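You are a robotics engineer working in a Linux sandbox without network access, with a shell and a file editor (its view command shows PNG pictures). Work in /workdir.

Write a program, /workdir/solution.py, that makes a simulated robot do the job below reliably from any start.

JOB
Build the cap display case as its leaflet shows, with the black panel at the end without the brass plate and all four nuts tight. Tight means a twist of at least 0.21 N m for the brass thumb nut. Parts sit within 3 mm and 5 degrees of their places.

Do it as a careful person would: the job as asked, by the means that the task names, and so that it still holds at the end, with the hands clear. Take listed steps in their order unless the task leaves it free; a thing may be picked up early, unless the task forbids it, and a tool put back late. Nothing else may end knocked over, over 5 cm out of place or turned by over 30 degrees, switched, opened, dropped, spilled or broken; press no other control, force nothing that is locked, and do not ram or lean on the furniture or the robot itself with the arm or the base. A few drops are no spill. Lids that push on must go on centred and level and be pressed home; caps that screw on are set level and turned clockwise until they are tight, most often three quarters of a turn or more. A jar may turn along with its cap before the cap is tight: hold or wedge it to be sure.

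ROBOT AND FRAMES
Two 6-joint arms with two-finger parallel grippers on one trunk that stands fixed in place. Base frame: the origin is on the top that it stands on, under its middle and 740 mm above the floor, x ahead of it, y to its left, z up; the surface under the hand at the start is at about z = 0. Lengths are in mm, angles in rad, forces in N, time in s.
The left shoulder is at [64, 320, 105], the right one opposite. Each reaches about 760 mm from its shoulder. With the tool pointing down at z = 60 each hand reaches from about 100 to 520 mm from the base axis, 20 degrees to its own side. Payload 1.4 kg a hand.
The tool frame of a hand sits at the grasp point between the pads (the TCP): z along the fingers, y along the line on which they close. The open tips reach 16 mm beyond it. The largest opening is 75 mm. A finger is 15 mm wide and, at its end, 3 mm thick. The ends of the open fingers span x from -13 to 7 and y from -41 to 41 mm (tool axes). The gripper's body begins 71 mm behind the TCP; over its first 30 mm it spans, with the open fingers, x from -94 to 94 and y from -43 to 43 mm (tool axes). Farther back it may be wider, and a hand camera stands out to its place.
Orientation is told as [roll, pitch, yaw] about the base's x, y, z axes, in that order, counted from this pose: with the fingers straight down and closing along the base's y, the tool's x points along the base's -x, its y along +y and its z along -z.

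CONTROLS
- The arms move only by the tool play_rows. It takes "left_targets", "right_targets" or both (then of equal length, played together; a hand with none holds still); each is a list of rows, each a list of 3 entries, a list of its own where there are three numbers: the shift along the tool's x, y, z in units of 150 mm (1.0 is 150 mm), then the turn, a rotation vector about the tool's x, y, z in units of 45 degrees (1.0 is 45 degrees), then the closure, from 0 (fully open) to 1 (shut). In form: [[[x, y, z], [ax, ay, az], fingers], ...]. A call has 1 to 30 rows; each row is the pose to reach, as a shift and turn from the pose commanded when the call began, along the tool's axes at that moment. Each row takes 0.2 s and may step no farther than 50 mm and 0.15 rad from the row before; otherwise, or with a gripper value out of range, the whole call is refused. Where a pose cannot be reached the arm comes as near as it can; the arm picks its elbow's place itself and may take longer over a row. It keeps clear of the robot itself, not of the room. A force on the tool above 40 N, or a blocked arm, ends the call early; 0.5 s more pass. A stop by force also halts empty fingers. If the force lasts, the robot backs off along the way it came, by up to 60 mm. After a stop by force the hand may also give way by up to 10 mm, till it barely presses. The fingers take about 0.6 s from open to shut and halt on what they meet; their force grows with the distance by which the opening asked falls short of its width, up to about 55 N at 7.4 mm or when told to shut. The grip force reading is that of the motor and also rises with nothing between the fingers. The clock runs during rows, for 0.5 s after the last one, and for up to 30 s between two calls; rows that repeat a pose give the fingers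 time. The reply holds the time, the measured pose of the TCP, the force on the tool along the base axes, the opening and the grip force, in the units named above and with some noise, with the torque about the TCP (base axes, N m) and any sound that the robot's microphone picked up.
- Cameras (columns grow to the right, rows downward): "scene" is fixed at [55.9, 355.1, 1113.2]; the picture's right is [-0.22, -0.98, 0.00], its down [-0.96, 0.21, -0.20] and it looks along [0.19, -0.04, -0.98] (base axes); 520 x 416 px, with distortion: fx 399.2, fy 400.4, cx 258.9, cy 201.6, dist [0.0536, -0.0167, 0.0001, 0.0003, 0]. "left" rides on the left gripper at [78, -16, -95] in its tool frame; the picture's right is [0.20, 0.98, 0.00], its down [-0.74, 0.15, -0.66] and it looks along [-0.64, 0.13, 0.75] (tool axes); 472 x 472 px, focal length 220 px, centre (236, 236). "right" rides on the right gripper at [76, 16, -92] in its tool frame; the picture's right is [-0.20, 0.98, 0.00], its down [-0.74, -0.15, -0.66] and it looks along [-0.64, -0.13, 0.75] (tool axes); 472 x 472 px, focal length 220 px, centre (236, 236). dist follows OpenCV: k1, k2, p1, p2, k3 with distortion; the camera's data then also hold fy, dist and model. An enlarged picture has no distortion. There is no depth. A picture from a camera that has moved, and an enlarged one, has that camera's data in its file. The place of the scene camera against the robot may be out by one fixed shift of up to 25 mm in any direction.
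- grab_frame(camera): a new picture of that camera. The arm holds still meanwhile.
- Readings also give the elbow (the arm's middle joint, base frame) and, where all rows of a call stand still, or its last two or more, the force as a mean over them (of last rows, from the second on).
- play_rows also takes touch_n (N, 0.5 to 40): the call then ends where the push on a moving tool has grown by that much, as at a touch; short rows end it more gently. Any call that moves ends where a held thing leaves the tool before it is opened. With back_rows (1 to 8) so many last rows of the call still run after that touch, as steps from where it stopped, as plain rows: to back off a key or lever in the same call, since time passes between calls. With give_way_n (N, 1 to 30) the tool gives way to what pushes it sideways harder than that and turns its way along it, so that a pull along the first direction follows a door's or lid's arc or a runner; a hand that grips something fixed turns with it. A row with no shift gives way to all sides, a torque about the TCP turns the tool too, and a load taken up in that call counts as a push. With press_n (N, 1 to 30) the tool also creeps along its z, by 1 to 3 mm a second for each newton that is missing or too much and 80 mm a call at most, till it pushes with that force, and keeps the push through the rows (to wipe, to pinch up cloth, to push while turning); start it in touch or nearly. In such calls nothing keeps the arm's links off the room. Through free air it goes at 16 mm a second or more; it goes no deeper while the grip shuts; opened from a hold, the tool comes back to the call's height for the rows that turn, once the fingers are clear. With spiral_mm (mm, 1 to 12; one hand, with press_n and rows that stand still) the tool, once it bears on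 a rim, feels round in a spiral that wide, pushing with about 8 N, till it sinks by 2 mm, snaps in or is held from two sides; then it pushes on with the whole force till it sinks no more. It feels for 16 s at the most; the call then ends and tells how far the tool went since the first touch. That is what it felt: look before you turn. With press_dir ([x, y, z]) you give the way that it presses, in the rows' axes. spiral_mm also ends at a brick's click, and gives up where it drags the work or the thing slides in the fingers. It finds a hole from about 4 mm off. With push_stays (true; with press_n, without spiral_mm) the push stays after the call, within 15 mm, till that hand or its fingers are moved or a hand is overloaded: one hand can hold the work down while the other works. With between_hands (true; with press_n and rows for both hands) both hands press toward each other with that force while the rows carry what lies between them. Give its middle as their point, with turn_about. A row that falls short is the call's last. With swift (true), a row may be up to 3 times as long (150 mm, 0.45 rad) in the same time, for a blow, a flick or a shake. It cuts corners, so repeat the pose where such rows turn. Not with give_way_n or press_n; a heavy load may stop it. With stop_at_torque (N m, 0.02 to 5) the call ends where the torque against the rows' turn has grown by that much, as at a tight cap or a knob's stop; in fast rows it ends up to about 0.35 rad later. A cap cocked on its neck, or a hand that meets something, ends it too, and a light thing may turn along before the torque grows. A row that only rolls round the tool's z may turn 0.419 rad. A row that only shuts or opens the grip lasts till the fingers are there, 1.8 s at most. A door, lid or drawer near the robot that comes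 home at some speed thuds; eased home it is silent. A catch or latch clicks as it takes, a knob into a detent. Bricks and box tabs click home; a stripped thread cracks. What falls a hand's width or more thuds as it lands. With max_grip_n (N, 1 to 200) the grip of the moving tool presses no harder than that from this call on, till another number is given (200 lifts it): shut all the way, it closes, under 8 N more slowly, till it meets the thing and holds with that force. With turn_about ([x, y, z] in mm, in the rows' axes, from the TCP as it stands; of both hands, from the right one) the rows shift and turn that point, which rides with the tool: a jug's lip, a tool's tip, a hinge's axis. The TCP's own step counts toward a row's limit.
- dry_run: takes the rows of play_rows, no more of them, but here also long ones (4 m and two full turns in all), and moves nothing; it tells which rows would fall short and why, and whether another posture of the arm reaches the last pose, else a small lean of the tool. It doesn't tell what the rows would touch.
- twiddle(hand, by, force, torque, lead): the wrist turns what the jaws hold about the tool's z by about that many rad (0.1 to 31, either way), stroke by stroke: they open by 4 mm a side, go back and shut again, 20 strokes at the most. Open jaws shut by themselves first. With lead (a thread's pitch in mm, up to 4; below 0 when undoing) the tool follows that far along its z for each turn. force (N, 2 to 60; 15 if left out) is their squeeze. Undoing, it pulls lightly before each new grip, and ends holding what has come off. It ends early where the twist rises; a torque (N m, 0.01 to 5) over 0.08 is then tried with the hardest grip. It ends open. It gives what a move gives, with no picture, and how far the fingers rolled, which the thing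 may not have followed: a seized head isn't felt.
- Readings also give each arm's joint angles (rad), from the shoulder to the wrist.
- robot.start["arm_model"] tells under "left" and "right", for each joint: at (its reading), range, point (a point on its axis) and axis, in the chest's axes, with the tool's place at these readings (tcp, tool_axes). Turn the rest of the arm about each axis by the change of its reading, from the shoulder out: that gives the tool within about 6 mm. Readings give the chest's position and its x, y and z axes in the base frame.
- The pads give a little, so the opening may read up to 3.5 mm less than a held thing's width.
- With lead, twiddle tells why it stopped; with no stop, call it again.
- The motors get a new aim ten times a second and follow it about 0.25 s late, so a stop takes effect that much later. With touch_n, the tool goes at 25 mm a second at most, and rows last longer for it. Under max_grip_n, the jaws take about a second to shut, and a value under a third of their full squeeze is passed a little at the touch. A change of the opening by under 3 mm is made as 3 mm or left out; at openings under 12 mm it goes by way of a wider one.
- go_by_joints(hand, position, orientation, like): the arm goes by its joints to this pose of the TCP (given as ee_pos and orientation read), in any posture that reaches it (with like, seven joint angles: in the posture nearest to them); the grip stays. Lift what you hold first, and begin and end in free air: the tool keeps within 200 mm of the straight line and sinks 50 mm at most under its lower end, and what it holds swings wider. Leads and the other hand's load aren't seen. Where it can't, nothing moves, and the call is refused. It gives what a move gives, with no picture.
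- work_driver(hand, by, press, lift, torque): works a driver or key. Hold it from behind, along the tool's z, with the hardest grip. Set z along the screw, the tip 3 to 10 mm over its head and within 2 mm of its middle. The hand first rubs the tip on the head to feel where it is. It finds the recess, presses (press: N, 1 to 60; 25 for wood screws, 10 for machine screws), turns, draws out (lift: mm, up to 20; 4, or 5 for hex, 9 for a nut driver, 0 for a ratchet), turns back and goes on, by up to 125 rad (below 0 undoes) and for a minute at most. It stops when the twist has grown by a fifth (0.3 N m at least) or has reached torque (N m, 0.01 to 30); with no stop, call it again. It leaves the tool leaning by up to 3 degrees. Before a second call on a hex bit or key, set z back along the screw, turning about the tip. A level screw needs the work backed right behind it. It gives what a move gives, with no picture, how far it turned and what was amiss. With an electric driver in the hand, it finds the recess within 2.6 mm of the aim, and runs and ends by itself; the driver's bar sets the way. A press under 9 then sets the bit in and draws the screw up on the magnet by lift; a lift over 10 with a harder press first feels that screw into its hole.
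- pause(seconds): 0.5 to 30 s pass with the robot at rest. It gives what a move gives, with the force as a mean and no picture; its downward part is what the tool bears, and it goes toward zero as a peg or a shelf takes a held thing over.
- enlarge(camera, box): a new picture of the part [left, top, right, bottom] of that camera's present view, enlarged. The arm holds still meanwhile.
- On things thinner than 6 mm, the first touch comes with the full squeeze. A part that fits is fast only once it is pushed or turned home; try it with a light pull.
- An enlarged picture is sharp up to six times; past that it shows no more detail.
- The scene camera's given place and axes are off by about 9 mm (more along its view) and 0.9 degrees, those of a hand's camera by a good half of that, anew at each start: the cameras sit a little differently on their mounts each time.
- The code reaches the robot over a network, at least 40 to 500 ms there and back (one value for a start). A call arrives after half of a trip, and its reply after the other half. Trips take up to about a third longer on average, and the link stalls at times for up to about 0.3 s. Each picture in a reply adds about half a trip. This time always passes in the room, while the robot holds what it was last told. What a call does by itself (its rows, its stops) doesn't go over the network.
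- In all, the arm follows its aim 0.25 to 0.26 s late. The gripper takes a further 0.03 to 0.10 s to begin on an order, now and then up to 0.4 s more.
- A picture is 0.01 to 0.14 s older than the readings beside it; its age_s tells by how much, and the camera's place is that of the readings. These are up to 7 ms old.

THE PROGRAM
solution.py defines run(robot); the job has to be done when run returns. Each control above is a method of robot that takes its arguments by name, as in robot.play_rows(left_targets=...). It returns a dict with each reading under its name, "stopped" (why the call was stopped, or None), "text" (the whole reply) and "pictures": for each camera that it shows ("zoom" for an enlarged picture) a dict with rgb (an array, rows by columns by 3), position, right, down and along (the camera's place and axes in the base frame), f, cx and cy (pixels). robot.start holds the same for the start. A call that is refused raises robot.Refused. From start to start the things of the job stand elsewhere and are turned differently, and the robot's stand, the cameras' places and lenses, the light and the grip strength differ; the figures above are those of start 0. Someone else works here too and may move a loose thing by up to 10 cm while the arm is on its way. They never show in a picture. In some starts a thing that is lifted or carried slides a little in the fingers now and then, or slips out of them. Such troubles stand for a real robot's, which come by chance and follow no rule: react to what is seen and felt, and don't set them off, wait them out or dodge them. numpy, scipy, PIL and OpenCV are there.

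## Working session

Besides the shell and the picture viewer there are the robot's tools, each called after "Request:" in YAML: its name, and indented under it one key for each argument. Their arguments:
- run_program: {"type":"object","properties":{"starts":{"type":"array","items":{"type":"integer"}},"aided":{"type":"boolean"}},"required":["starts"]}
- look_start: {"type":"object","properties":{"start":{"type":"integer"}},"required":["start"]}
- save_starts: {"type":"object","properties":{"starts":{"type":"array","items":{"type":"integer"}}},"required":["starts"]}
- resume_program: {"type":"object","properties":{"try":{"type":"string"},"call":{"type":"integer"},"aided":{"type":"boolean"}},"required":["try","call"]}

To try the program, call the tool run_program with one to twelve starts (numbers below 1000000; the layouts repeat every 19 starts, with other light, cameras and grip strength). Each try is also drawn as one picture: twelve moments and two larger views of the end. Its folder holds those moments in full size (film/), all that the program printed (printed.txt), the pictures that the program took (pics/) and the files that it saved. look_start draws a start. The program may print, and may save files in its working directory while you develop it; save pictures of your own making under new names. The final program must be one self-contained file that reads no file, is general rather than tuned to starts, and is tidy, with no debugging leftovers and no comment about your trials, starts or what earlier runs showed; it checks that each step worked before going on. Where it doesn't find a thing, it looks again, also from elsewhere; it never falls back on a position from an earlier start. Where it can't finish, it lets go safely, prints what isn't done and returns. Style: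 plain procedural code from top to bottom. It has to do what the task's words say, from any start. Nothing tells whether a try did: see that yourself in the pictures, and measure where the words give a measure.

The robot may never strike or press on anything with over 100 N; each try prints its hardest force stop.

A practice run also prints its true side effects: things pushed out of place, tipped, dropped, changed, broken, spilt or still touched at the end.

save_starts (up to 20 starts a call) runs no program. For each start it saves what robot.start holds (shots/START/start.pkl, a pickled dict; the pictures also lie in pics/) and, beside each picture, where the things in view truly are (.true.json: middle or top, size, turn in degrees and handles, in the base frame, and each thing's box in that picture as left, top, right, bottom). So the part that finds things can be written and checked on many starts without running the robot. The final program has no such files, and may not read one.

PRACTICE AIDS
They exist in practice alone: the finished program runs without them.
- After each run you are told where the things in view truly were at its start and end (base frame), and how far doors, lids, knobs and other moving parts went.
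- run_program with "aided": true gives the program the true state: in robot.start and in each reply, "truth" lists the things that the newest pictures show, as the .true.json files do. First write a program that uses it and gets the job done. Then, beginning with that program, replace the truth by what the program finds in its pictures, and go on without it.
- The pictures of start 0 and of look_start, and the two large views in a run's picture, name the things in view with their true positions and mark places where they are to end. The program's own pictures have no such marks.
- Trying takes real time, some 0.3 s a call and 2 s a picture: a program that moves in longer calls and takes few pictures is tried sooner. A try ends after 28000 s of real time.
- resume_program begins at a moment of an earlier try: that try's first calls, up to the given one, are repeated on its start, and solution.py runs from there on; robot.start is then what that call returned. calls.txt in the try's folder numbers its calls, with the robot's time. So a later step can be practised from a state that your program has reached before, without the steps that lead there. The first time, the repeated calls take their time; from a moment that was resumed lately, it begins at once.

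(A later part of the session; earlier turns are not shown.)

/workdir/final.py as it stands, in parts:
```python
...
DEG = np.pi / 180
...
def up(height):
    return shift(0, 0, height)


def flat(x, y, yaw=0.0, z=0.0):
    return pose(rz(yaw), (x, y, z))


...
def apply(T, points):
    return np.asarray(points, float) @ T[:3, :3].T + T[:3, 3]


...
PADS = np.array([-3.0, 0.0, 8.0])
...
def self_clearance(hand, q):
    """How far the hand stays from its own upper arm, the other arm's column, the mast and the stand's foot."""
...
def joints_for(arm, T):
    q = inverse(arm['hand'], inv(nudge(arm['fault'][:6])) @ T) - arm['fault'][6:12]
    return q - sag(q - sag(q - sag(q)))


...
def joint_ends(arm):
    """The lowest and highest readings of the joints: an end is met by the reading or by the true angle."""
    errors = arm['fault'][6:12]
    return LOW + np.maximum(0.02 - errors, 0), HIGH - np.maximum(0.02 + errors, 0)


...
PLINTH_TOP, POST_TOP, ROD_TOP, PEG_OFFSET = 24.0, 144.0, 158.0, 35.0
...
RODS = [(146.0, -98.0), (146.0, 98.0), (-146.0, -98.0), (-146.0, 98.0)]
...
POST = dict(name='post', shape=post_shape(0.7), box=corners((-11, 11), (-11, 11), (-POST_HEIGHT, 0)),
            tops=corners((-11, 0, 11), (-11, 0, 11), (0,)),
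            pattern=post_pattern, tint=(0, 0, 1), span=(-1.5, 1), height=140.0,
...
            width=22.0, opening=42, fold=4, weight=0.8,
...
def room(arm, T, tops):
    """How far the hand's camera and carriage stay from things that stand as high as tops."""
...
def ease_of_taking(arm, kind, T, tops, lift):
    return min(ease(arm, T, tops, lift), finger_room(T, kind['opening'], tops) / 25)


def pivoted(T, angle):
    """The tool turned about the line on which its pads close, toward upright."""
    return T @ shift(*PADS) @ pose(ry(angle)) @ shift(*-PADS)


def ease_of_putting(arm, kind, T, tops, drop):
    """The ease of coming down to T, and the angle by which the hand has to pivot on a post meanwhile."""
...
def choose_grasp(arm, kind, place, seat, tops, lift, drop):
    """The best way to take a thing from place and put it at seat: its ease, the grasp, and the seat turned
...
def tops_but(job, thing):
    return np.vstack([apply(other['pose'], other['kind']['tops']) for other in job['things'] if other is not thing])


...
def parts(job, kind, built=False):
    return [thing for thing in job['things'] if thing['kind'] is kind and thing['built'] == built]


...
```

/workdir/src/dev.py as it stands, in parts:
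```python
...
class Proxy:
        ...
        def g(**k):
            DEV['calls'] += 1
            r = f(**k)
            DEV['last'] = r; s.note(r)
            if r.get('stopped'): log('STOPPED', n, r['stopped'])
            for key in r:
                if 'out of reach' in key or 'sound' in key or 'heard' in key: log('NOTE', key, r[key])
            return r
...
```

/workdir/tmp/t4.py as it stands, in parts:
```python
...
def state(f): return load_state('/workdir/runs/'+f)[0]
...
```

```bash
cd /workdir; for d in runs/032_*; do echo -n "${d:14} "; awk '/STEP/{s=$3} / grasp /{ if (s>=5) {for(i=1;i<=NF;i++) if ($i=="tilt") printf "%s:%s/%s ", s, $(i-1), $(i+1)} } / stroke /{gsub(/[\[\]]/," "); printf "n%s:%d/%d ", s, $3, $5-$6}' $d/out.txt; echo; done; cat src/p4.py | sed -n 1,200p
```

```text
38 5:0.28/20 6:0.24/54 7:0.05/39 8:0.31/39 9:0.30/39 10:0.16/32 11:0.06/52 12:0.08/48 13:0.18/36 14:0.27/30 n16:40/110 n17:20/110 n18:20/90 n19:30/85 
39 5:0.28/25 6:0.17/54 7:0.02/36 8:0.12/36 9:0.16/33 10:0.16/32 11:0.06/52 12:0.08/52 13:0.18/36 14:0.27/30 n16:40/110 n17:25/110 n18:20/90 n19:25/75 
41 5:0.28/20 6:0.19/54 7:0.04/36 8:0.31/39 9:0.18/33 10:0.19/32 11:0.08/48 12:0.07/52 13:0.18/36 14:0.27/30 n16:40/110 n17:20/110 n18:20/90 n19:25/85 
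42 5:0.24/60 6:0.30/54 7:0.00/45 7:-0.00/45 8:0.31/42 9:0.23/51 10:0.14/36 11:0.06/52 12:0.07/56 13:0.14/40 14:0.27/30 n16:40/110 n17:25/110 n18:25/90 n19:30/70 
44 5:0.26/40 6:0.11/48 7:0.01/33 8:0.11/36 9:0.18/33 10:0.18/36 11:0.07/48 12:0.09/48 13:0.18/36 14:0.27/30 n16:40/110 n17:20/110 n18:15/90 n19:30/85 
45 5:0.26/45 6:0.30/51 7:0.01/36 8:0.31/39 9:0.29/36 10:0.15/32 11:0.06/48 12:0.08/52 13:0.16/36 14:0.27/30 n16:40/110 n17:25/110 n18:20/90 n19:30/75 n19:30/75 
46 5:0.28/20 6:0.13/54 7:0.06/42 8:0.11/36 9:0.15/33 10:0.17/40 11:0.09/44 12:0.07/56 13:0.17/36 14:0.27/30 n16:40/110 n17:20/110 n17:20/110 n18:20/90 n19:25/85 
47 5:0.25/50 6:0.30/54 7:0.07/51 8:0.31/39 9:0.28/42 10:0.22/36 11:0.07/52 12:0.08/48 13:0.18/36 14:0.27/30 n16:40/110 n17:20/110 n18:20/95 n19:30/85 
48 5:0.25/55 5:0.22/50 6:0.19/54 7:0.02/36 8:0.23/39 9:0.24/48 10:0.16/36 11:0.06/52 12:0.08/52 13:0.17/36 14:0.27/30 n16:40/110 n17:25/110 n18:20/90 n19:30/70 
49 5:0.29/15 5:0.28/25 6:0.16/51 7:0.06/42 8:0.25/42 9:0.18/39 10:0.15/28 11:0.07/48 12:0.07/52 13:0.18/36 14:0.27/30 n16:40/110 n17:20/110 n18:20/90 n19:30/85 
50 5:0.26/40 6:0.17/51 7:0.03/36 8:0.23/42 9:0.17/33 10:0.15/28 11:0.08/48 12:0.07/48 13:0.18/36 14:0.27/30 n16:40/110 n17:20/110 n18:20/90 n19:30/85 
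52 5:0.15/15 6:0.14/48 7:0.05/48 
# ---------------------------------------------------------------- the kit

PLINTH_TOP, POST_TOP, ROD_TOP, PEG_OFFSET = 24.0, 144.0, 158.0, 35.0
POST_HEIGHT, PANEL_HEIGHT, LID_THICK, NUT_HEIGHT, THREAD_TURNS = 128.0, 119.0, 3.2, 14.0, 6.3
NUT_SEAT = POST_TOP + LID_THICK
RODS = [(146.0, -98.0), (146.0, 98.0), (-146.0, -98.0), (-146.0, 98.0)]


def plinth_shape():
    lines = rectangle(164, 116, PLINTH_TOP) + rectangle(164, 116, 2.5)
    for rod in RODS:
        lines += rectangle(11.5, 11.5, PLINTH_TOP, rod)
    rods = [(*rod, [(2.6, 30), (2.6, 144), (2.9, 146), (2.9, 155)], False) for rod in RODS]
    return shape(lines, 4.0, rods, [[(-164, -116, -5), (164, 116, PLINTH_TOP)]])


def post_shape(gap):
    """The frame of a post, as of a panel, is at the middle of its top."""
    side = np.array([(11, -11, 0), (11, -2.3, 0), (6, -2.3, 0), (6, 2.3, 0), (11, 2.3, 0)])
    top = np.vstack([side @ rz(k * np.pi / 2).T for k in range(4)])
    outer, drop = top[abs(top).max(1) > 10], np.array([0, 0, POST_HEIGHT])
    lines = chain(top) + [(p, p - drop) for p in outer]
    lines += [(a - drop, b - drop) for a, b in chain(outer) if norm(a - b) > 6]
    return shape(lines, gap, [(0, 0, [(4.5, 0), (3.5, 0), (0, 0)], True)], [[(-11, -11, -POST_HEIGHT), (11, 11, 0)]])


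def joined(base, part, place):
    """A shape with the straight edges and the boxes of another added at place."""
    (points, ways), (more_points, more_ways) = base['straight'], part['straight']
    return dict(base, straight=(np.vstack([points, more_points + place]), np.vstack([ways, more_ways])),
                solids=np.vstack([base['solids'], part['solids'] + place]))


def frame_shape():
    """The dark border of the lid."""
    bars = [[(x - 4.7, -114, 0), (x + 4.7, 114, LID_THICK)] for x in (-157.1, 157.1)]
    bars += [[(-161.8, y - 4.7, 0), (161.8, y + 4.7, LID_THICK)] for y in (-109.3, 109.3)]
    return shape(rectangle(161.8, 114, LID_THICK) + rectangle(152.3, 104.5, LID_THICK), 4.0, solids=bars)


def panel_shape(length):
    lines = rectangle(length / 2, 1.55, 0) + rectangle(length / 2, 1.55, -PANEL_HEIGHT)
    lines += [(p, p - [0, 0, PANEL_HEIGHT]) for p in corners((-length / 2, length / 2), (-1.55, 1.55), (0,))]
    return shape(lines, 3.0, solids=[[(-length / 2, -1.55, -PANEL_HEIGHT), (length / 2, 1.55, 0)]])


def block_shape():
    dome = [(0, 0), (66.2, 0)] + [(66.2 * np.cos(a), 8 + 56.4 * np.sin(a)) for a in np.linspace(0, 1.35, 14)]
    return shape(turned=[(0, 0, dome, False), (0, 0, [(10.1, 66), (10.1, 81.6), (0, 81.6)], True)])


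def lid_shape():
    lines = rectangle(161.8, 114, LID_THICK) + rectangle(161.8, 114, 0.2) + rectangle(152.3, 104.5, LID_THICK)
    knob = (0, 0, [(0, 19), (13.3, 19), (13.3, 27.5), (0, 27.5)], False)
    return shape(lines, 4.0, [knob], [[(-161.8, -114, -3), (161.8, 114, LID_THICK)]])


def nut_shape():
    return shape(turned=[(0, 0, [(0, 3.9), (13.7, 3.9), (13.7, NUT_HEIGHT), (3.1, NUT_HEIGHT), (0, NUT_HEIGHT)], True)])


def even(zone):
    return zone / max(zone.sum(), 1)


def ring(x, y, inner, outer):
    return even((np.hypot(x, y) >= inner) & (np.hypot(x, y) < outer))


def band(x, y, half_x, half_y, inner, outer):
    beyond = np.maximum(abs(x) - half_x, abs(y) - half_y)
    return even((beyond >= inner) & (beyond < outer))


def plinth_pattern(x, y):
    return [band(x, y, 164, 116, -25, 0) - band(x, y, 164, 116, 0, 25)]


def lid_pattern(x, y):
    return [band(x, y, 162, 114, -9, 0) - (band(x, y, 162, 114, 2, 10) + band(x, y, 162, 114, -20, -11)) / 2]


def nut_pattern(x, y):
    return [ring(x, y, 0, 13) - ring(x, y, 17, 26)]


def block_pattern(x, y):
    return [ring(x, y, 0, 60) - 0.4 * ring(x, y, 70, 95)]


def post_pattern(x, y):
    top = even((np.maximum(abs(x), abs(y)) < 10.5) & (np.minimum(abs(x), abs(y)) > 3.3))
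    return [top - 0.6 * ring(x, y, 0, 3.2) - 0.4 * band(x, y, 0, 0, 12, 17)]


def panel_pattern(length):
    def pattern(x, y):
        line, beside = abs(y) < 1.6, (abs(y) > 3.5) & (abs(y) < 8)

        def stripe(start, end):
            part = (x > start) & (x < end)
            return even(line & part) - even(beside & part)
        end = length / 2
        return [stripe(0, end) / 2 + stripe(end - 25, end) / 2 - stripe(end, end + 20) * 0.7,
                stripe(-end, 0) / 2 + stripe(-end, 25 - end) / 2 - stripe(-end - 20, -end) * 0.7]
    return pattern


def grasps(spots, tilts, headings):
    """Poses of the tool in a thing's frame, with the middle of the pads at each of the spots."""
    return [pointing(spot, tilt * DEG, heading * DEG) @ shift(*-PADS)
            for spot in spots for tilt in tilts for heading in headings]


def nut_grasp(tilt, heading):
    return pointing((0, 0, 11 + tilt / DEG / 10), tilt, heading) @ shift(*-PADS)


def panel_kind(name, length, dark):
    half = length / 2
    leans = [pose(rx(angle * DEG)) for angle in (-6, -4, -2, 2, 4, 6)]
    sways = [up(-PANEL_HEIGHT) @ pose(rx(angle * DEG)) @ up(PANEL_HEIGHT) for angle in (-5, -2.5, 2.5, 5)]
    shifts = [shift(x, 0, 0) for x in range(-40, 41, 5) if x]
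    return dict(name=name, shape=panel_shape(length), box=corners((-half, 0, half), (-2, 2), (-PANEL_HEIGHT, 0)),
                tops=corners(np.linspace(-half, half, 24), (0,), (0,)), dark=dark,
                pattern=panel_pattern(length), tint=(-2, 0 if dark else 2, 0.7), span=(-1, 1.5), height=127.0,
                size=half + 22, step=1.5, turns=np.arange(-20, 20.1, 1) * DEG, least=0.05, apart=25,
                plain=0.3, rests=127.0, levels=(0, 16), border=-50, sure=0.58, lean=(0.06, 0.003),
                changes=[leans + sways, shifts] * 2, sways=sways,
                width=3.1, opening=24, fold=2, weight=length / 230,
                grasps=grasps(corners((-40, -20, 0, 20, 40), (0,), (-16, -26)), range(24, 57, 4), (0, 180)))


# A kind of part is described by:
#   shape, box, tops       its edges, the corners round it, and its highest points
#   pattern ... apart      how it shows from above (see likely_places), and the score that is plain proof
#   rests, levels, border  its height at first, how much higher it may come to stand, and the y beyond which
#                          the left hand looks for it
#   sure, lean, changes    the agreement that proves a fit, how far it may lean, and further starts for a fit
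#   sways                  how it may have tipped over in its slot
#   width ... grasps       how it is held, with the order of its symmetry about z
LATTICE = [shift(*step) for step in corners((-2.5, 0, 2.5), (-2.5, 0, 2.5), (0,)) if step.any()]
PLINTH = dict(name='plinth', shape=plinth_shape(), box=corners((-164, 0, 164), (-116, 116), (PLINTH_TOP, 90)),
              tops=np.array([(*rod, ROD_TOP) for rod in RODS]),
              pattern=plinth_pattern, tint=(1, -1.55, 0.55), span=(-0.15, 0.2), height=15.0,
              size=230, step=4, turns=np.arange(-36, 37, 2) * DEG, least=0.03, apart=50,
              rests=0.0, levels=(0,), border=-50, sure=0.45, lean=(0.002, 0.002), changes=[LATTICE])
LID = dict(name='lid', shape=lid_shape(), box=corners((-162, 0, 162), (-114, 114), (0, 20)),
           tops=corners((-9, 9), (-9, 9), (27.5,)),
           pattern=lid_pattern, tint=(-0.6, -0.4, 0), span=(-0.3, 1), height=3.0,
           size=215, step=3, turns=np.arange(-40, 41, 1.5) * DEG, least=0.1, apart=30,
           rests=0.0, levels=(0, POST_TOP, ROD_TOP), border=200, sure=0.52, lean=(0.002, 0.002), changes=[],
           width=26.6, opening=50, fold=2, weight=5.0, grasps=grasps([(0, 0, 22)], range(0, 46, 5), range(0, 360, 15)))
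NUT = dict(name='nut', shape=nut_shape(), box=corners((-14, 14), (-14, 14), (0, NUT_HEIGHT)),
           tops=corners((-9, 9), (-9, 9), (NUT_HEIGHT,)),
           pattern=nut_pattern, tint=(0, 1, -1), span=(-0.1, 0.8), height=9.0,
           size=28, step=2, turns=np.zeros(1), least=0.15, apart=24,
           rests=0.0, levels=(0, NUT_SEAT, PLINTH_TOP), border=200, sure=0.55, lean=(0.002, 0.002),
           changes=[[up(3), up(6)]], width=27.2, opening=42, fold=24, weight=0.6,
           grasps=[nut_grasp(tilt * DEG, heading * DEG) for tilt in range(0, 41, 5) for heading in range(0, 360, 15)])
BLOCK = dict(name='cap block', shape=block_shape(), box=corners((-66, 66), (-66, 66), (0, 82)),
             tops=np.vstack([corners((-7, 7), (-7, 7), (82,)), corners((-35, 35), (-35, 35), (46,))]),
             pattern=block_pattern, tint=(1, -0.2, -0.8), span=(-0.3, 0.8), height=28.0,
             size=98, step=4, turns=np.zeros(1), least=0.02, apart=40,
             rests=0.0, levels=(0, PLINTH_TOP), border=-50, sure=0.46, lean=(0.002, 0.002), changes=[],
             width=20.2, opening=44, fold=24, weight=1.5,
             grasps=grasps([(0, 0, 78)], range(10, 61, 5), range(0, 360, 15)))
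POST = dict(name='post', shape=post_shape(0.7), box=corners((-11, 11), (-11, 11), (-POST_HEIGHT, 0)),
            tops=corners((-11, 0, 11), (-11, 0, 11), (0,)),
            pattern=post_pattern, tint=(0, 0, 1), span=(-1.5, 1), height=140.0,
            size=25, step=1.25, turns=np.arange(-45, 45, 7.5) * DEG, least=0.15, apart=25, plain=0.7,
            rests=140.0, levels=(0, -12, 12), border=-50, sure=0.5, lean=(0.01, 0.01), changes=[],
            width=22.0, opening=42, fold=4, weight=0.8,
            grasps=grasps([(0, 0, -20), (0, 0, -32), (0, 0, -44)], range(24, 57, 3), range(0, 360, 90)))
SHORT = panel_kind('short panel', 182.0, False)
BLACK = panel_kind('black panel', 182.0, True)
LONG = panel_kind('long panel', 278.0, False)
```

```bash
cd /workdir/tmp; cat t4.py; cat t5.py
```

```text
import sys; sys.path.insert(0,'/workdir')
from lab import *
G=load_src(*ALL); globals().update(G)
def state(f): return load_state('/workdir/runs/'+f)[0]
if __name__=='__main__':
  import os
  for st in (3,6,7,9,10,11,12):
    job=state(f'027_start{st}/state6.pkl'); arm=job['left']; t0=time.time()
    print(st,'watch leeway',[round(leeway(job[h],WATCHING[h]),2) for h in SIDE],end=' ')
    out=[]
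    for k in (0,3,1,2):
        seat=job['case']['pose']@flat(*RODS[k],0,POST_TOP)
        res=[(choose_grasp(arm,POST,t['pose'],seat,tops_but(job,t),70,150),t) for t in parts(job,POST)]
        (w,g,s),t=max(res,key=lambda r:r[0][0])
        e=ease_of_putting(arm,POST,s@g,tops_but(job,t),150)
        gaps=[gap for gap in range(14,33,2) if leeway(arm,up(142+gap+4)@s@g)>0.01]
        out.append('%.2f/t%.0f/z%.0f/p%.0f/g%s'%(w,np.arccos(-g[2,2])/DEG,apply(g,PADS)[2],e[1]/DEG,gaps[-1:]))
        t['pose']=s; t['built']=True
    for kind,seat in (SHORT,flat(-146,0,np.pi/2)),(BLACK,flat(146,0,np.pi/2)),(LONG,flat(0,-98)),(LONG,flat(0,98)):
        seat=job['case']['pose']@up(143)@seat
        res=[(choose_grasp(arm,kind,t['pose'],seat,tops_but(job,t),130,128),t) for t in parts(job,kind)]
        (w,g,s),t=max(res,key=lambda r:r[0][0])
        gaps=[gap for gap in range(14,33,2) if leeway(arm,up(120+gap+4)@s@g)>0.01]
        out.append('%.2f/t%.0f/x%.0f/z%.0f/g%s'%(w,np.arccos(-g[2,2])/DEG,*apply(g,PADS)[[0,2]],gaps[-1:]))
        t['pose']=s; t['built']=True
    print(*out,'%.0fs'%(time.time()-t0))
from t4 import *
import sys
for f in ['027_start3','027_start6','027_start7','027_start9','027_start10','029_start28','029_start33','029_start23','029_start36','029_start35']:
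    job=state(f+'/state6.pkl'); arm=job['left']; t0=time.time()
    print(f[4:],'watch',[round(float(leeway(job[h],WATCHING[h])),2) for h in SIDE],end=' ')
    out=[]
    for k in (0,3,1,2):
        seat=job['case']['pose']@flat(*RODS[k],0,POST_TOP)
        res=[(choose_grasp(arm,POST,t['pose'],seat,tops_but(job,t),70,150),t) for t in parts(job,POST)]
        (w,g,s),t=max(res,key=lambda r:r[0][0])
        e=ease_of_putting(arm,POST,s@g,tops_but(job,t),150)
        gaps=[gap for gap in range(14,33,2) if leeway(arm,up(142+gap+4)@s@g)>0.01]
        out.append('%.2f/t%.0f/z%.0f/p%.0f/g%s'%(w,np.arccos(-g[2,2])/DEG,apply(g,PADS)[2],e[1]/DEG,gaps[-1:]))
        t['pose']=s; t['built']=True
    for kind,seat in (SHORT,flat(-146,0,np.pi/2)),(BLACK,flat(146,0,np.pi/2)),(LONG,flat(0,-98)),(LONG,flat(0,98)):
        seat=job['case']['pose']@up(143)@seat
        res=[(choose_grasp(arm,kind,t['pose'],seat,tops_but(job,t),130,128),t) for t in parts(job,kind)]
        (w,g,s),t=max(res,key=lambda r:r[0][0])
        gaps=[gap for gap in range(14,33,2) if leeway(arm,up(120+gap+4)@s@g)>0.01]
        out.append('%.2f/t%.0f/x%.0f/z%.0f/g%s'%(w,np.arccos(-g[2,2])/DEG,*apply(g,PADS)[[0,2]],gaps[-1:]))
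        if kind is BLACK: qq=joints_for(arm,up(128)@s@g).round(2),joints_for(arm,s@g).round(2),room(arm,s@g,tops_but(job,t)).round()
        t['pose']=s; t['built']=True
    print(*out,'\n     ',*qq)
```

```bash
cd /workdir/tmp; cat > t8.py <<'EOF'
from t4 import *
import sys
def parts_of(arm,T):
    q=joints_for(arm,T); low,high=joint_ends(arm)
    if np.isnan(q[0]): return 'nan'
    m=np.r_[np.minimum(q-low,high-q),self_clearance(arm['hand'],q)/150]
    return '%5.2f%s'%(m.min(),'123456S'[m.argmin()])
for st in sys.argv[1:]:
    job=state(f'032_start{st}/state7.pkl'); arm=job['left']
    seat=job['case']['pose']@flat(*RODS[3],0,POST_TOP)
    res=[(choose_grasp(arm,POST,t['pose'],seat,tops_but(job,t),70,150),t) for t in parts(job,POST)]
    (w,g,s),t=max(res,key=lambda r:r[0][0])
    e=ease_of_putting(arm,POST,s@g,tops_but(job,t),150)
    print(st,'w %.2f tilt %.0f z %.0f piv %.0f'%(w,np.arccos(-g[2,2])/DEG,apply(g,PADS)[2],e[1]/DEG),s[:2,3],'take',ease_of_taking(arm,POST,t['pose']@g,tops_but(job,t),70), 'heading', np.degrees(np.arctan2((s@g)[1,2],(s@g)[0,2])))
    for a in (0,8,16,24,32,40):
        print('  piv',a,*[parts_of(arm,up(h)@pivoted(s@g,a*DEG)) for h in (178,150,125,100,75,50,25,0)], 'room %.0f'%room(arm,pivoted(s@g,a*DEG),tops_but(job,t)))
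EOF
python3 t8.py 42 38 44 45 52 47
```

```text
42 w 0.00 tilt 45 z -44 piv 32 [140.32 162.48] take 0.0705200071679255 heading -78.25957307288333
  piv 0 -0.024  0.074  0.144  0.16S  0.06S -0.05S -0.16S -0.25S room 32
  piv 8 -0.094  0.014  0.084  0.164  0.12S  0.02S -0.08S -0.18S room 26
  piv 16 -0.184 -0.084  0.014  0.094  0.15S  0.07S -0.02S -0.11S room 19
  piv 24 -0.274 -0.174 -0.084  0.014  0.104  0.11S  0.04S -0.05S room 12
  piv 32 -0.374 -0.264 -0.164 -0.074  0.024  0.114  0.08S  0.01S room 7
  piv 40 -0.484 -0.354 -0.254 -0.164 -0.064  0.034  0.11S  0.06S room 5
38 w 0.05 tilt 39 z -44 piv 24 [137.48 165.13] take 0.21863666863861897 heading -77.9089365877385
  piv 0 -0.034  0.064  0.134  0.214  0.18S  0.08S -0.03S -0.14S room 28
  piv 8 -0.124 -0.024  0.064  0.144  0.224  0.13S  0.04S -0.06S room 20
  piv 16 -0.214 -0.114 -0.024  0.074  0.154  0.17S  0.09S  0.00S room 13
  piv 24 -0.314 -0.204 -0.104 -0.014  0.084  0.164  0.13S  0.06S room 8
  piv 32 -0.414 -0.294 -0.194 -0.104 -0.004  0.094  0.16S  0.10S room 5
  piv 40 -0.514 -0.384 -0.284 -0.184 -0.084  0.014  0.114  0.13S room 6
44 w 0.01 tilt 33 z -44 piv 24 [137.26 164.28] take -0.0013803818693314263 heading -78.0302911712673
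  piv 0 -0.094  0.014  0.094  0.174  0.19S  0.10S  0.01S -0.09S room 22
  piv 8 -0.184 -0.084  0.014  0.094  0.184  0.15S  0.06S -0.03S room 15
  piv 16 -0.284 -0.174 -0.074  0.014  0.104  0.18S  0.11S  0.03S room 9
  piv 24 -0.384 -0.264 -0.164 -0.074  0.024  0.124  0.14S  0.08S room 6
  piv 32 -0.484 -0.354 -0.254 -0.154 -0.064  0.044  0.144  0.11S room 6
  piv 40 -0.574 -0.444 -0.334 -0.234 -0.134 -0.044  0.064  0.14S room 9
45 w 0.01 tilt 36 z -44 piv 24 [134.21 163.58] take 0.3 heading -77.05250655590721
  piv 0 -0.074  0.024  0.104  0.174  0.11S  0.01S -0.09S -0.20S room 25
  piv 8 -0.174 -0.074  0.024  0.104  0.15S  0.07S -0.02S -0.13S room 18
  piv 16 -0.274 -0.164 -0.074  0.024  0.104  0.11S  0.03S -0.06S room 11
  piv 24 -0.374 -0.254 -0.164 -0.074  0.024  0.114  0.07S  0.00S room 7
  piv 32 -0.474 -0.354 -0.254 -0.154 -0.064  0.044  0.10S  0.05S room 5
  piv 40 -0.574 -0.444 -0.334 -0.234 -0.144 -0.044  0.064  0.09S room 7
52 w 0.05 tilt 48 z -44 piv 32 [136.15 170.58] take 0.10065789841250883 heading -78.46795537749071
  piv 0 -0.014  0.074  0.144  0.204  0.14S  0.03S -0.09S -0.18S room 33
  piv 8 -0.054  0.044  0.124  0.194  0.20S  0.10S -0.01S -0.11S room 29
  piv 16 -0.124 -0.024  0.064  0.144  0.214  0.15S  0.05S -0.05S room 21
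  piv 24 -0.214 -0.104 -0.024  0.074  0.154  0.18S  0.10S  0.01S room 14
  piv 32 -0.314 -0.194 -0.104 -0.014  0.084  0.164  0.14S  0.06S room 9
  piv 40 -0.404 -0.284 -0.194 -0.094 -0.004  0.094  0.16S  0.10S room 6
47 w 0.07 tilt 51 z -44 piv 32 [140.04 164.71] take 0.2639231714876835 heading -77.67323067102348
  piv 0  0.024  0.114  0.184  0.244  0.14S  0.01S -0.11S -0.19S room 34
  piv 8 -0.014  0.084  0.164  0.234  0.21S  0.10S -0.01S -0.13S room 32
  piv 16 -0.084  0.024  0.104  0.184  0.254  0.16S  0.06S -0.05S room 24
  piv 24 -0.174 -0.064  0.024  0.114  0.194  0.21S  0.12S  0.02S room 17
  piv 32 -0.264 -0.154 -0.064  0.034  0.124  0.204  0.16S  0.08S room 11
  piv 40 -0.364 -0.254 -0.154 -0.054  0.044  0.134  0.20S  0.13S room 6
```

```bash
cd /workdir; grep -h "half way" runs/029_*/out.txt runs/032_*/out.txt | awk '{print $4}' | sort -n | tr '\n' ' '; echo; awk -F'[][]' '$2>=1050 && $2<=1175' runs/032_start48/out.txt | cut -c1-170; cat tmp/v2.py
```

```text
0.3 0.3 0.3 0.3 0.3 0.5 0.5 0.5 0.5 0.5 0.6 0.6 0.6 0.6 0.7 0.8 0.8 0.8 0.8 0.8 0.8 0.8 0.9 0.9 0.9 0.9 0.9 0.9 0.9 1.0 1.0 1.0 1.0 1.0 1.1 1.1 1.1 1.2 1.2 1.2 1.2 1.2 1.2 1.2 1.2 1.2 1.2 1.2 1.3 1.3 1.3 1.3 1.3 1.3 1.3 1.3 1.3 1.3 1.3 1.3 1.3 1.3 1.4 1.4 1.4 1.4 1.4 1.5 1.5 1.5 1.6 1.6 1.6 1.6 1.7 1.7 1.7 1.7 1.7 1.7 1.8 1.8 1.8 1.8 1.8 1.8 1.8 1.8 1.8 1.8 1.8 1.8 1.8 1.8 1.9 1.9 1.9 1.9 1.9 1.9 2.0 2.0 2.0 2.0 2.0 2.0 2.0 2.0 2.0 2.1 2.1 2.1 2.1 2.1 2.1 2.1 2.2 2.2 2.2 2.2 2.2 2.3 2.3 2.4 2.4 2.4 2.4 2.5 2.5 2.7 2.7 2.7 2.7 2.8 2.9 3.1 3.1 3.2 3.2 3.2 3.3 3.3 3.4 3.6 3.6 3.7 4.1 8.2 8.4 9.5 
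[1051] case_left plinth [306.9  95.4   0. ] d [ 0. -0.  0.] [ 2.3 -2.7  0. ] yaw 12.1 lean [-0. -0.] agree 0.80 
[1054] case_right plinth [305.7  96.9   0.6] d [ 0.   0.  -0.1] [ 1.4 -1.   0.6] yaw 12.0 lean [ 0.1 -0. ] agree 0.76 
[1054] held post [179.1 -31.5 317.5] d [-0.2 -0.2 -1. ] [ 2.1 -1.4 -1.2] yaw -79.1 lean [0.3 0.2] agree 0.84 
[1059] case_left plinth [305.9  96.    0. ] d [-0.  0.  0.] [ 1.5 -1.9  0. ] yaw 12.1 lean [0. 0.] agree 0.90 
[1062] case_right plinth [305.7  96.9   0.6] d [ 0.1  0.  -0.1] [ 1.4 -1.   0.6] yaw 12.0 lean [ 0.1 -0. ] agree 0.76 
[1062] held post [182.7 -28.1 294.2] d [ 0.4 -0.6 -0.6] [-0.9  0.9 -0.2] yaw -78.7 lean [-0.4  0.5] agree 0.89 
[1068] lower 144.2 [[-0.2, 0.1, 144.2]] [-0.6  0.5 -1.9] 21.7
[1069] lower 142.4 [[1.5, -6.0, 142.4]] [ 0.  -0.1  3.8] 21.7
[1070] STIR 1 [142.41]
[1071] lower 141.7 [[0.2, -1.7, 141.7]] [ 0.6 -1.1  3.9] 21.7
[1072] lower 133.0 [[-0.4, -2.4, 133.0]] [ 0.6 -1.2  0.7] 21.7
[1072] lower 133.0 [[-0.4, -2.1, 133.0]] [ 0.6 -1.2  0.7] 21.7
[1073] lower 109.7 [[-0.5, -1.9, 109.7]] [-0.3 -1.1  0.6] 21.7
[1074] lower 87.0 [[-0.5, -2.1, 87.0]] [ 1.2 -1.6  0. ] 21.7
[1075] lower 71.2 [[-1.1, -2.1, 71.2]] [ 1.4 -0.2  1.7] 21.7
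[1078] case_left plinth [306.7  95.6   1.8] d [-0.   0.1  0.1] [ 2.1 -2.4  1.8] yaw 12.2 lean [0.1 0. ] agree 0.74 
[1081] case_right plinth [305.4  97.    0.5] d [-0.  -0.1 -0.4] [ 1.2 -0.8  0.5] yaw 11.6 lean [-0.1 -0. ] agree 0.68 
[1081] held post [184.1 -37.  217.5] d [-0.4  0.4  2.1] [7.6 1.8 2.3] yaw -75.6 lean [0.5 0.1] agree 0.74 
[1081] half way 8.4
[1081] AGAIN it has gone down beside its place
[1088] case_left plinth [305.7  95.6   0. ] d [-0.  0.  0.] [ 1.1 -2.2  0. ] yaw 12.1 lean [0. 0.] agree 0.80 
[1091] case_right plinth [305.7  96.9   0.6] d [ 0.1  0.  -0.1] [ 1.4 -1.   0.6] yaw 12.0 lean [ 0. -0.] agree 0.76 
[1091] held post [180.9 -23.2 318.6] d [ 0.7  1.3 -1.4] [-4.9  0.1 -1. ] yaw -79.3 lean [-0.6 -1.3] agree 0.84 
[1098] case_left plinth [305.  96.   0.] d [-0.   0.1  0. ] [ 0.6 -1.7  0. ] yaw 12.1 lean [0.1 0. ] agree 0.90 
[1101] case_right plinth [305.6  96.9   0.6] d [ 0.1  0.1 -0.1] [ 1.4 -1.   0.6] yaw 12.0 lean [ 0.1 -0. ] agree 0.77 
[1101] held post [181.  -25.5 293.4] d [ 0.6 -1.2 -0.2] [-2.7  0.1 -0.5] yaw -77.9 lean [-0.8  1. ] agree 0.88 
[1104] lower 144.7 [[-0.2, -0.1, 144.7]] [ 0.4  0.9 -1. ] 21.7
[1105] lower 134.4 [[-0.6, -0.8, 134.4]] [ 1.1 -1.   1. ] 21.7
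[1105] lower 134.4 [[-0.7, -0.5, 134.4]] [ 1.1 -1.   1. ] 21.7
[1106] lower 112.5 [[-0.2, -0.3, 112.5]] [-0.1 -1.4  0.1] 21.7
[1107] lower 91.3 [[-0.3, -0.5, 91.3]] [ 0.3 -1.1  0.9] 21.7
[1108] lower 70.9 [[-0.0, -0.5, 70.9]] [ 0.2 -0.8  1.2] 21.7
[1111] case_left plinth [307.6  94.7   0.4] d [0.  0.1 0.1] [ 2.8 -3.5  0.4] yaw 12.2 lean [0.1 0. ] agree 0.77 
[1114] case_right plinth [305.3  97.    0.5] d [-0.  -0.1 -0.5] [ 1.  -0.8  0.5] yaw 11.6 lean [-0.1 -0. ] agree 0.67 
[1114] held post [184.1 -36.4 217.3] d [-0.5 -0.8  1.9] [7.3 0.5 2.4] yaw -75.7 lean [0.4 0.9] agree 0.71 
[1114] half way 9.5
[1114] AGAIN it has gone down beside its place
[1121] case_left plinth [305.6  95.6   0. ] d [-0.  0.  0.] [ 1.1 -2.2  0. ] yaw 12.1 lean [0. 0.] agree 0.81 
[1124] case_right plinth [305.6  96.9   0.6] d [ 0.1  0.1 -0.1] [ 1.3 -0.9  0.6] yaw 12.0 lean [ 0.1 -0. ] agree 0.77 
[1124] held post [180.5 -21.9 321.1] d [ 0.8  1.4 -1.4] [-5.6  0.7 -0.7] yaw -79.5 lean [-0.7 -1. ] agree 0.85 
[1131] case_left plinth [305.4  95.9   0. ] d [-0.  0.  0.] [ 0.9 -1.9  0. ] yaw 12.1 lean [0. 0.] agree 0.90 
[1134] case_right plinth [305.6  96.9   0.6] d [ 0.   0.1 -0.1] [ 1.3 -1.   0.6] yaw 12.0 lean [ 0.1 -0. ] agree 0.77 
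[1134] held post [181.1 -26.3 294.5] d [ 0.5 -0.8  0. ] [-2.5  0.3 -0.9] yaw -77.7 lean [-0.6  0.9] agree 0.87 
[1144] lower 144.1 [[-0.1, 0.6, 144.1]] [ 1.   0.2 -0.6] 21.7
[1145] lower 142.0 [[2.3, -3.0, 142.0]] [0.4 0.5 3.1] 21.7
[1146] STIR 1 [141.95]
[1147] lower 141.3 [[0.8, -0.6, 141.3]] [ 0.8 -0.8  4.8] 21.7
[1148] PECK (-0.3, 0)
[1150] lower 145.1 [[0.1, -0.1, 145.1]] [ 0.2  0.5 -1.9] 21.7
[1151] lower 136.3 [[0.3, -1.9, 136.3]] [ 0.4 -1.2  0.1] 21.7
[1151] lower 136.3 [[-0.1, -0.2, 136.3]] [ 0.4 -1.2  0.1] 21.7
[1152] lower 114.9 [[-0.5, -0.2, 114.9]] [ 1.3 -1.4  0.9] 21.7
[1153] lower 92.7 [[-0.9, -0.3, 92.7]] [ 0.7 -0.5 -0.2] 21.7
[1154] lower 70.6 [[-1.2, -0.2, 70.6]] [ 0.3 -1.4 -0.7] 21.7
[1157] case_left plinth [306.6  94.3   0.5] d [0. 0. 0.] [ 1.8 -3.7  0.5] yaw 12.1 lean [0. 0.] agree 0.73 
[1160] case_right plinth [305.2  97.    0.5] d [-0.  -0.1 -0.5] [ 1.  -0.7  0.5] yaw 11.6 lean [-0.1  0. ] agree 0.68 
[1160] held post [183.9 -33.8 213.6] d [-0.3  1.9  5.3] [ 5.5  1.7 -1. ] yaw -72.6 lean [ 1.  -1.7] agree 0.65 
[1160] half way 1.3
[1160] lower 69.7 [[-0.2, -1.3, 69.7]] [ 0.3 -1.4 -0.7] 21.7
[1161] lower 56.5 [[-0.1, -5.6, 56.5]] [-0.2 -1.9  2.8] 21.7
[1162] lower 44.4 [[0.1, -6.6, 44.4]] [-0.3 -3.3  3.2] 21.7
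[1163] lower 25.3 [[-0.9, -5.7, 25.3]] [-0.4 -2.3  0.6] 21.7
[1164] lower 7.7 [[-1.3, -6.2, 7.7]] [-0.6 -1.3  0.7] 21.7
[1165] lower 5.8 [[-1.3, -6.1, 5.8]] [-0.5  1.5  1.6] 21.7
[1166] STIR 1 [5.69]
[1167] lower 5.0 [[-1.8, -4.6, 5.0]] [ 1.1 -2.4  1.5] 21.7
[1168] STIR 2 [5.45]
[1169] lower 5.1 [[-0.8, -3.7, 5.1]] [ 0.6 -2.7  1.2] 21.7
[1170] STIR 3 [5.23]
[1171] lower 1.3 [[-2.9, -1.6, 1.3]] [ 0.6 -3.3 -0.1] 21.8
[1171] DOWN
import sys; sys.path.insert(0,'/workdir')
from lab import *
G=load_src(*ALL)
K=G['kinds']()
ims=[]
for f in sys.argv[1:]:
    d=unpack(glob.glob('/workdir/runs/'+f+'*')[0])
    row=[]
    for s in d['shots']:
        row.append(overlay(G,s,0,[(d.get('shape') or K.get(d['kind'],K['plinth'])['shape'],d['T'])]))
    if len(row)==1: row+=[overlay(G,s,k,[(K[d['kind']]['shape'],d['T'])]) for k in range(1,len(s['pictures']))]
    ims+=(row+[row[0]*0]*3)[:3]
grid(ims[:12],3)
```

```bash
cd /workdir; cat lab.py; cat src/p3.py
```

```text
import sys,pickle,glob,time
sys.path.insert(0,'/workdir')
import numpy as np,cv2
from PIL import Image
np.set_printoptions(precision=2,suppress=True,linewidth=200)
def load_src(*names):
    g={}
    for n in names: exec(compile(open(f'/workdir/src/{n}.py').read(),f'/workdir/src/{n}.py','exec'),g)
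    return g
def load(run):
    L=pickle.load(open(f'/workdir/runs/{run}/log.pkl','rb'))
    for l in L:
        for p in l['pics']: p['rgb']=cv2.imdecode(p['rgb'],1)
    return L
def bright(rgb,g=0.7): return np.ascontiguousarray((255*(rgb/255)**g).astype('uint8'))
def grid(ims,cols,out='/workdir/tmp/a.png',flip=True,scale=1):
    ims=[i if i.ndim==3 else np.dstack([i]*3) for i in ims]
    h=max(i.shape[0] for i in ims);w=max(i.shape[1] for i in ims)
    M=Image.new('RGB',(w*cols,h*((len(ims)+cols-1)//cols)))
    for k,i in enumerate(ims): M.paste(Image.fromarray(np.ascontiguousarray(i[::-1,::-1] if flip else i)),(k%cols*w,k//cols*h))
    if scale!=1: M=M.resize((int(M.width*scale),int(M.height*scale)),Image.LANCZOS)
    M.save(out)
RUNS=['010_start0','010_start8']+['011_start%d'%i for i in(1,3,4,9,11,17)]
def arms_shots(G,L,faults=None):
    arms={}
    for l in L:
        h=l['hand']
        arm=arms.setdefault(h,dict(hand=h,lens=l['lens'],fault=np.zeros(18) if faults is None else faults[h],load=np.zeros((0,3))))
        arm['width']=l['width'];arm['q']=l['q'].copy();arm['q'][0]=l['motor']-.0023*l['way'][0]
        l['shot']=G['new_shot'](arm,l['pics'])
    return arms
def truths(L):
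    t={}
    for l in L:
        for x in l['truth']:
            if all(np.hypot(*np.subtract(x['centre'],y['centre'])[:2])>3 for y in t.get(x['name'],[])): t.setdefault(x['name'],[]).append(x)
    return t
def overlay(G,shot,k,items,g=.7):
    p=shot['pictures'][k];im=bright(p['rgb'],g)
    for model,T in items:
        C=G['inv'](shot['eye'])@T;P,_=G['visible_edges'](model,G['inv'](C)[:3,3]);c=G['apply'](C,P)
        for u,v in np.round(G['project'](p,c[G['in_sight'](shot,c,p)])).astype(int): im[v,u]=(0,255,0)
    return im
def truth_map(G,t,case):
    p=t['case plinth'][0];M=case@G['inv'](G['flat'](p['centre'][0],p['centre'][1],np.radians(p['yaw']+90)))
    return lambda x,z=0.:M@G['flat'](x['centre'][0],x['centre'][1],np.radians(x['yaw']),z)

def unpack(f):
    d=pickle.load(open(f,'rb'))
    for s in d['shots']:
        for p in s['pictures']: p['rgb']=cv2.imdecode(p['rgb'],1)
        h,w=s['pictures'][0]['rgb'].shape[:2]
        s['hidden']=np.unpackbits(s['hidden'])[:h*w].reshape(h,w)>0
    return d
ALL=('p1','dev','p2','p3','p4','p5','p6','p7','p8','p9')
# ---------------------------------------------------------------- pictures and edges

def project(picture, points):
    """Array coordinates of points that are given in the camera's frame."""
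    depth = np.maximum(points[..., 2:], 1.0)
    return picture['f'] * points[..., :2] / depth + [picture['cx'] - 0.5, picture['cy'] - 0.5]


def hand_shadow(arm, picture):
    """Marks the pixels of the whole picture that the hand itself covers."""
    mask = np.zeros(picture['rgb'].shape[:2], np.uint8)
    for part in hand_parts(arm['width'])[:2]:
        spots = project(picture, apply(inv(arm['lens'] @ nudge(arm['fault'][12:])), part))
        cv2.fillConvexPoly(mask, cv2.convexHull(spots.astype(np.int32)), 1)
    mask[340:, 40:-40] = 1
    return cv2.dilate(mask, np.ones((9, 9) if arm['fault'].any() else (27, 27))) > 0


def new_shot(arm, pictures):
    take_reading(arm, camera_pose(pictures[0]) @ inv(arm['lens']))
    return dict(pictures=pictures, q=arm['q'], eye=lens_at(arm, arm['q']), hidden=hand_shadow(arm, pictures[0]))


def shoot(arm, close_ups=()):
    """Takes a picture, and an enlarged one round each set of points in close_ups."""
    robot, hand = arm['robot'], arm['hand']
    whole = robot.grab_frame(camera=hand)['pictures'][hand]
    shot = new_shot(arm, [whole])
    size = whole['rgb'].shape[0]
    for points in close_ups:
        seen = apply(inv(shot['eye']), points)
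        spots = np.clip(project(whole, seen), 0, size)
        half = int(np.clip(np.ptp(spots, axis=0).max() / 2 + 12, size / 10, size / 3))
        u, v = np.clip((spots.min(0) + spots.max(0)) / 2, half, size - half).astype(int).tolist()
        if in_sight(shot, seen).any():
            box = [u - half, v - half, u + half, v + half]
            shot['pictures'].append(robot.enlarge(camera=hand, box=box)['pictures']['zoom'])
    return shot


def in_sight(shot, seen, picture=None):
    """Which points, given in the camera's frame, lie in the picture and are not behind the hand."""
    picture, last = picture or shot['pictures'][0], np.array(shot['hidden'].shape[::-1]) - 1
    spots = project(picture, seen)
    u, v = np.moveaxis(np.clip(project(shot['pictures'][0], seen), 0, last).astype(int), -1, 0)
    return (seen[..., 2] > 20) & ((spots > 3) & (spots < last - 3)).all(-1) & ~shot['hidden'][v, u]


def chain(points, closed=True):
    points = np.array(points, float)
    return list(zip(points, np.roll(points, -1, 0)))[:None if closed else -1]


def rectangle(half_x, half_y, z, middle=(0, 0)):
    return chain([(middle[0] + x * half_x, middle[1] + y * half_y, z) for x, y in ((1, 1), (-1, 1), (-1, -1), (1, -1))])


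def dots(lines, gap):
    """Points along the lines, with the lines' directions."""
    points, ways = [np.zeros((0, 3))], [np.zeros((0, 3))]
    for start, end in lines:
        count = int(np.clip(norm(end - start) / gap, 2, 40))
        points.append(start + np.linspace(0.5, count - 0.5, count)[:, None] / count * (end - start))
        ways.append(np.tile(end - start, (count, 1)))
    return np.vstack(points), np.vstack(ways)


def shape(lines=(), gap=3.0, turned=(), solids=()):
    """A thing's edges: straight lines; bodies turned about z, as (x, y, outline of radius and height,
    whether its creases show); and boxes (lowest and highest corner) that hide what is behind them."""
    return dict(straight=dots(lines, gap), turned=list(turned), solids=np.array(solids, float).reshape(-1, 2, 3))


def turned_edges(x, y, outline, creases, eye):
    """The rims and the silhouette of a turned body, seen from eye."""
    outline, eye = np.array(outline, float), eye - [x, y, 0]
    far, bearing = norm(eye[:2]), np.arctan2(eye[1], eye[0])
    radius, z = outline[:-1].T
    rise, spread = np.diff(outline[:, 1]), np.diff(outline[:, 0])
    limit = np.clip((radius + spread * (eye[2] - z) / np.maximum(rise, 1e-6)) / far, -1, 1)
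    facing = np.arccos(limit)
    lines, points, ways = [], [], []
    for k in np.flatnonzero((abs(limit) < 1) & (rise > 2)):
        for angle in (bearing - facing[k], bearing + facing[k]):
            lines.append([np.array([x + r * np.cos(angle), y + r * np.sin(angle), h]) for r, h in outline[k:k + 2]])
    for k in range(1, len(facing)):
        r, h = outline[k]
        angles = np.linspace(-np.pi, np.pi, int(np.clip(4 * r, 16, 120)), endpoint=False) + 0.01
        below, above = abs(angles) < facing[k - 1], abs(angles) < facing[k]
        angles = bearing + angles[(below | above) if creases else (below ^ above)]
        points.append(np.c_[x + r * np.cos(angles), y + r * np.sin(angles), np.full(len(angles), h)])
        ways.append(np.c_[-np.sin(angles), np.cos(angles), 0 * angles])
    sides = dots(lines, min(radius.max() / 3, 3.0))
    return np.vstack(points + [sides[0]]), np.vstack(ways + [sides[1]])


def visible_edges(model, eye):
    parts = [model['straight']] + [turned_edges(*body, eye) for body in model['turned']]
    points, ways = (np.vstack(part) for part in zip(*parts))
    rays = (eye - points)[:, None, None]
    cuts = (model['solids'] + [[0.3], [-0.3]] - points[:, None, None]) / np.where(abs(rays) < 1e-9, 1e-9, rays)
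    enter, leave = cuts.min(2).max(2), cuts.max(2).min(2)
    free = ~((enter < leave) & (leave > 0) & (enter < 1)).any(1)
    return points[free], ways[free]


def find_edges(picture, seen, ways, reach):
    """Looks across each expected edge, reach pixels far.  Gives the planes through the camera in which
    the edges were found, scaled to pixels, and how clearly each was found (0 to 1)."""
    spots = project(picture, seen)
    along = ways[:, :2] - seen[:, :2] / seen[:, 2:] * ways[:, 2:]
    along /= norm(along)[:, None] + 1e-9
    across = np.c_[-along[:, 1], along[:, 0]]
    steps = np.arange(-np.ceil(reach.max()) - 2, np.ceil(reach.max()) + 2.1, 0.5)
    image, profile = picture['rgb'].astype(np.float32), 0
    for k in (-1.5, -0.5, 0.5, 1.5):
        grid = (spots[:, None] + steps[:, None] * across[:, None] + k * along[:, None]).astype(np.float32)
        profile = profile + cv2.remap(image, grid, None, cv2.INTER_LINEAR, borderMode=cv2.BORDER_REPLICATE)
    profile /= profile.mean((1, 2), keepdims=True) / 2 + 2 * image.mean() + 20
    slope = ndimage.gaussian_filter1d(profile, 1.4, axis=1, order=1, mode='nearest')
    contrast = norm(slope @ np.array([[2 / 3, 6, 0], [2 / 3, -6, 4], [2 / 3, 0, -4]], np.float32))
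    inner = contrast[:, 1:-1]
    peaks = (inner >= contrast[:, :-2]) & (inner > contrast[:, 2:]) & (abs(steps[1:-1]) < reach[:, None] + 0.5)
    score = peaks * np.minimum(inner, 0.15) * np.exp(-0.7 * (steps[1:-1] / reach[:, None]) ** 2)
    best, each = score.argmax(1) + 1, np.arange(len(seen))
    before, top, after = (contrast[each, best + k] for k in (-1, 0, 1))
    offset = steps[best] + np.clip(0.25 * (before - after) / np.minimum(before - 2 * top + after, -1e-9), -0.25, 0.25)
    found = seen[:, :2] / seen[:, 2:] * picture['f'] + offset[:, None] * across
    planes = np.c_[across * picture['f'], -(across * found).sum(1)]
    return planes, np.clip((top - 0.02) / 0.04, 0, 1) * (score.max(1) > 0)


def match_edges(shots, model, T, reach):
    """For each edge point of the model at T: the point, its plane in the world, mm per pixel, clearness."""
    rows = [np.zeros((0, 9))]
    for shot in shots:
        to_camera = inv(shot['eye']) @ T
        points, ways = visible_edges(model, inv(to_camera)[:3, 3])
        seen = apply(to_camera, points)
        for picture in shot['pictures']:
            grain = np.maximum(seen[:, 2], 1) / picture['f']
            use = in_sight(shot, seen, picture) & (reach / grain < (90 if picture is shot['pictures'][0] else 45))
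            if use.any():
                planes, clear = find_edges(picture, seen[use], ways[use] @ to_camera[:3, :3].T,
                                           np.maximum(reach / grain[use], 2.0))
                normals = planes @ shot['eye'][:3, :3].T / picture['f']
                rows.append(np.c_[points[use], normals, normals @ shot['eye'][:3, 3], grain[use], clear])
    return np.vstack(rows)


def fit(shots, model, guess, doubt, reaches, start=None):
    """Fits a thing's pose to its edges.  doubt is how far the guess may be out (turns and shifts in the
    thing's frame).  Gives the pose, the share of edge points that agree and the information matrix."""
    T, prior = guess if start is None else start, np.diag(1 / np.square(doubt))
    for reach in reaches:
        rows = match_edges(shots, model, T, reach)
        points, normals, (level, grain, clear) = rows[:, :3], rows[:, 3:6], rows[:, 6:].T
        noise = np.hypot(0.45 * grain, 0.2 if len(shots) == 1 else 0.45)
        for width in (reach / 2, reach / 4, reach / 6, reach / 6):
            miss = (apply(T, points) * normals).sum(1) - level
            local = normals @ T[:3, :3]
            slopes = np.c_[np.cross(points, local), local]
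            scale = np.maximum(noise, width)
            weight = 0.15 * clear / (scale ** 2 + miss ** 2)
            information = slopes.T @ (slopes * weight[:, None])
            pull = slopes.T @ (weight * miss) + prior @ six_of(inv(guess) @ T)
            T = T @ nudge(-np.linalg.solve(information + prior, pull))
    agree = (clear * (abs(miss) < 1.6 * noise)).sum() / (len(miss) + 10)
    return T, agree, information


def best_fit(shots, kind, guess, doubt, reaches):
    """The best of the fits that start from each of the kind's changes in turn, and its agreement."""
    T, agree, _ = fit(shots, kind['shape'], guess, doubt, reaches)
    for changes in kind['changes']:
        fits = [(*fit(shots, kind['shape'], guess @ change, doubt, reaches[-4:], T @ change)[:2], guess @ change)
                for change in changes]
        best = max(fits, key=lambda result: result[1])
        if best[1] > agree + 0.02:
            T, agree, guess = best
    return T, agree


def top_view(shots, tint, places):
    """A colour measure at a grid of places, averaged over the shots, and where it is known."""
    total, weights = 0, 1e-12
    for shot in shots:
        picture, seen = shot['pictures'][0], apply(inv(shot['eye']), places)
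        image = np.log(cv2.GaussianBlur(picture['rgb'].astype(np.float32), (0, 0), 0.7) + 4) @ np.float32(tint)
        weight = in_sight(shot, seen) * np.maximum(shot['eye'][2, 3] - places[..., 2], 0) / norm(seen) ** 2
        total = total + weight * cv2.remap(image, project(picture, seen).astype(np.float32), None, cv2.INTER_LINEAR)
        weights = weights + weight
    return total / weights, weights > 1e-9


def pattern_view(shots, kind, places):
    """How the kind's colour stands out at a grid of places."""
    view, known = top_view(shots, kind['tint'], places)
    return np.float32(np.clip(view - (np.median(view[known]) if known.any() else 0), *kind['span']) * known)


def pattern_grid(kind):
    half = int(kind['size'] / kind['step'])
    return np.mgrid[-half:half + 1, -half:half + 1] * kind['step']


def pattern_score(shots, kind, T):
    """How well the kind's pattern shows at a pose."""
    u, v = pattern_grid(kind)
    view = pattern_view(shots, kind, apply(T, np.dstack([u, v, 0 * u + kind['height'] - kind['rests']])))
    return min((kernel * view).sum() for kernel in kind['pattern'](u, v))


def likely_places(shots, kind, area, levels, count):
    """The level poses where the kind's pattern shows best, the best first.  An area is x from, x to, y from,
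    y to and the most likely yaw; the levels tell how much higher than at first the thing may stand there."""
    step, (u, v), found = kind['step'], pattern_grid(kind), []
    xs, ys = (np.arange(low - u.max(), high + u.max() + step, step) for low, high in (area[:2], area[2:4]))
    turns, half = area[4] + kind['turns'], len(u) // 2
    patterns = [kind['pattern'](u * np.cos(a) + v * np.sin(a), v * np.cos(a) - u * np.sin(a)) for a in turns]
    for level in levels:
        view = pattern_view(shots, kind, np.dstack(np.broadcast_arrays(xs[:, None], ys, kind['height'] + level)))
        scores = np.array([np.min([cv2.matchTemplate(view, np.float32(kernel), cv2.TM_CCORR) for kernel in kernels], 0)
                           for kernels in patterns])
        best, turn_of = scores.max(0), turns[scores.argmax(0)]
        i, j = np.indices(best.shape)
        for _ in range(count):
            a, b = np.unravel_index(best.argmax(), best.shape)
            found.append((best[a, b], flat(xs[a + half], ys[b + half], turn_of[a, b], kind['rests'] + level)))
            best[np.hypot(i - a, j - b) * step < kind['apart']] = -9
    return [T for score, T in sorted(found, key=lambda place: -place[0]) if score > kind['least']]
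```

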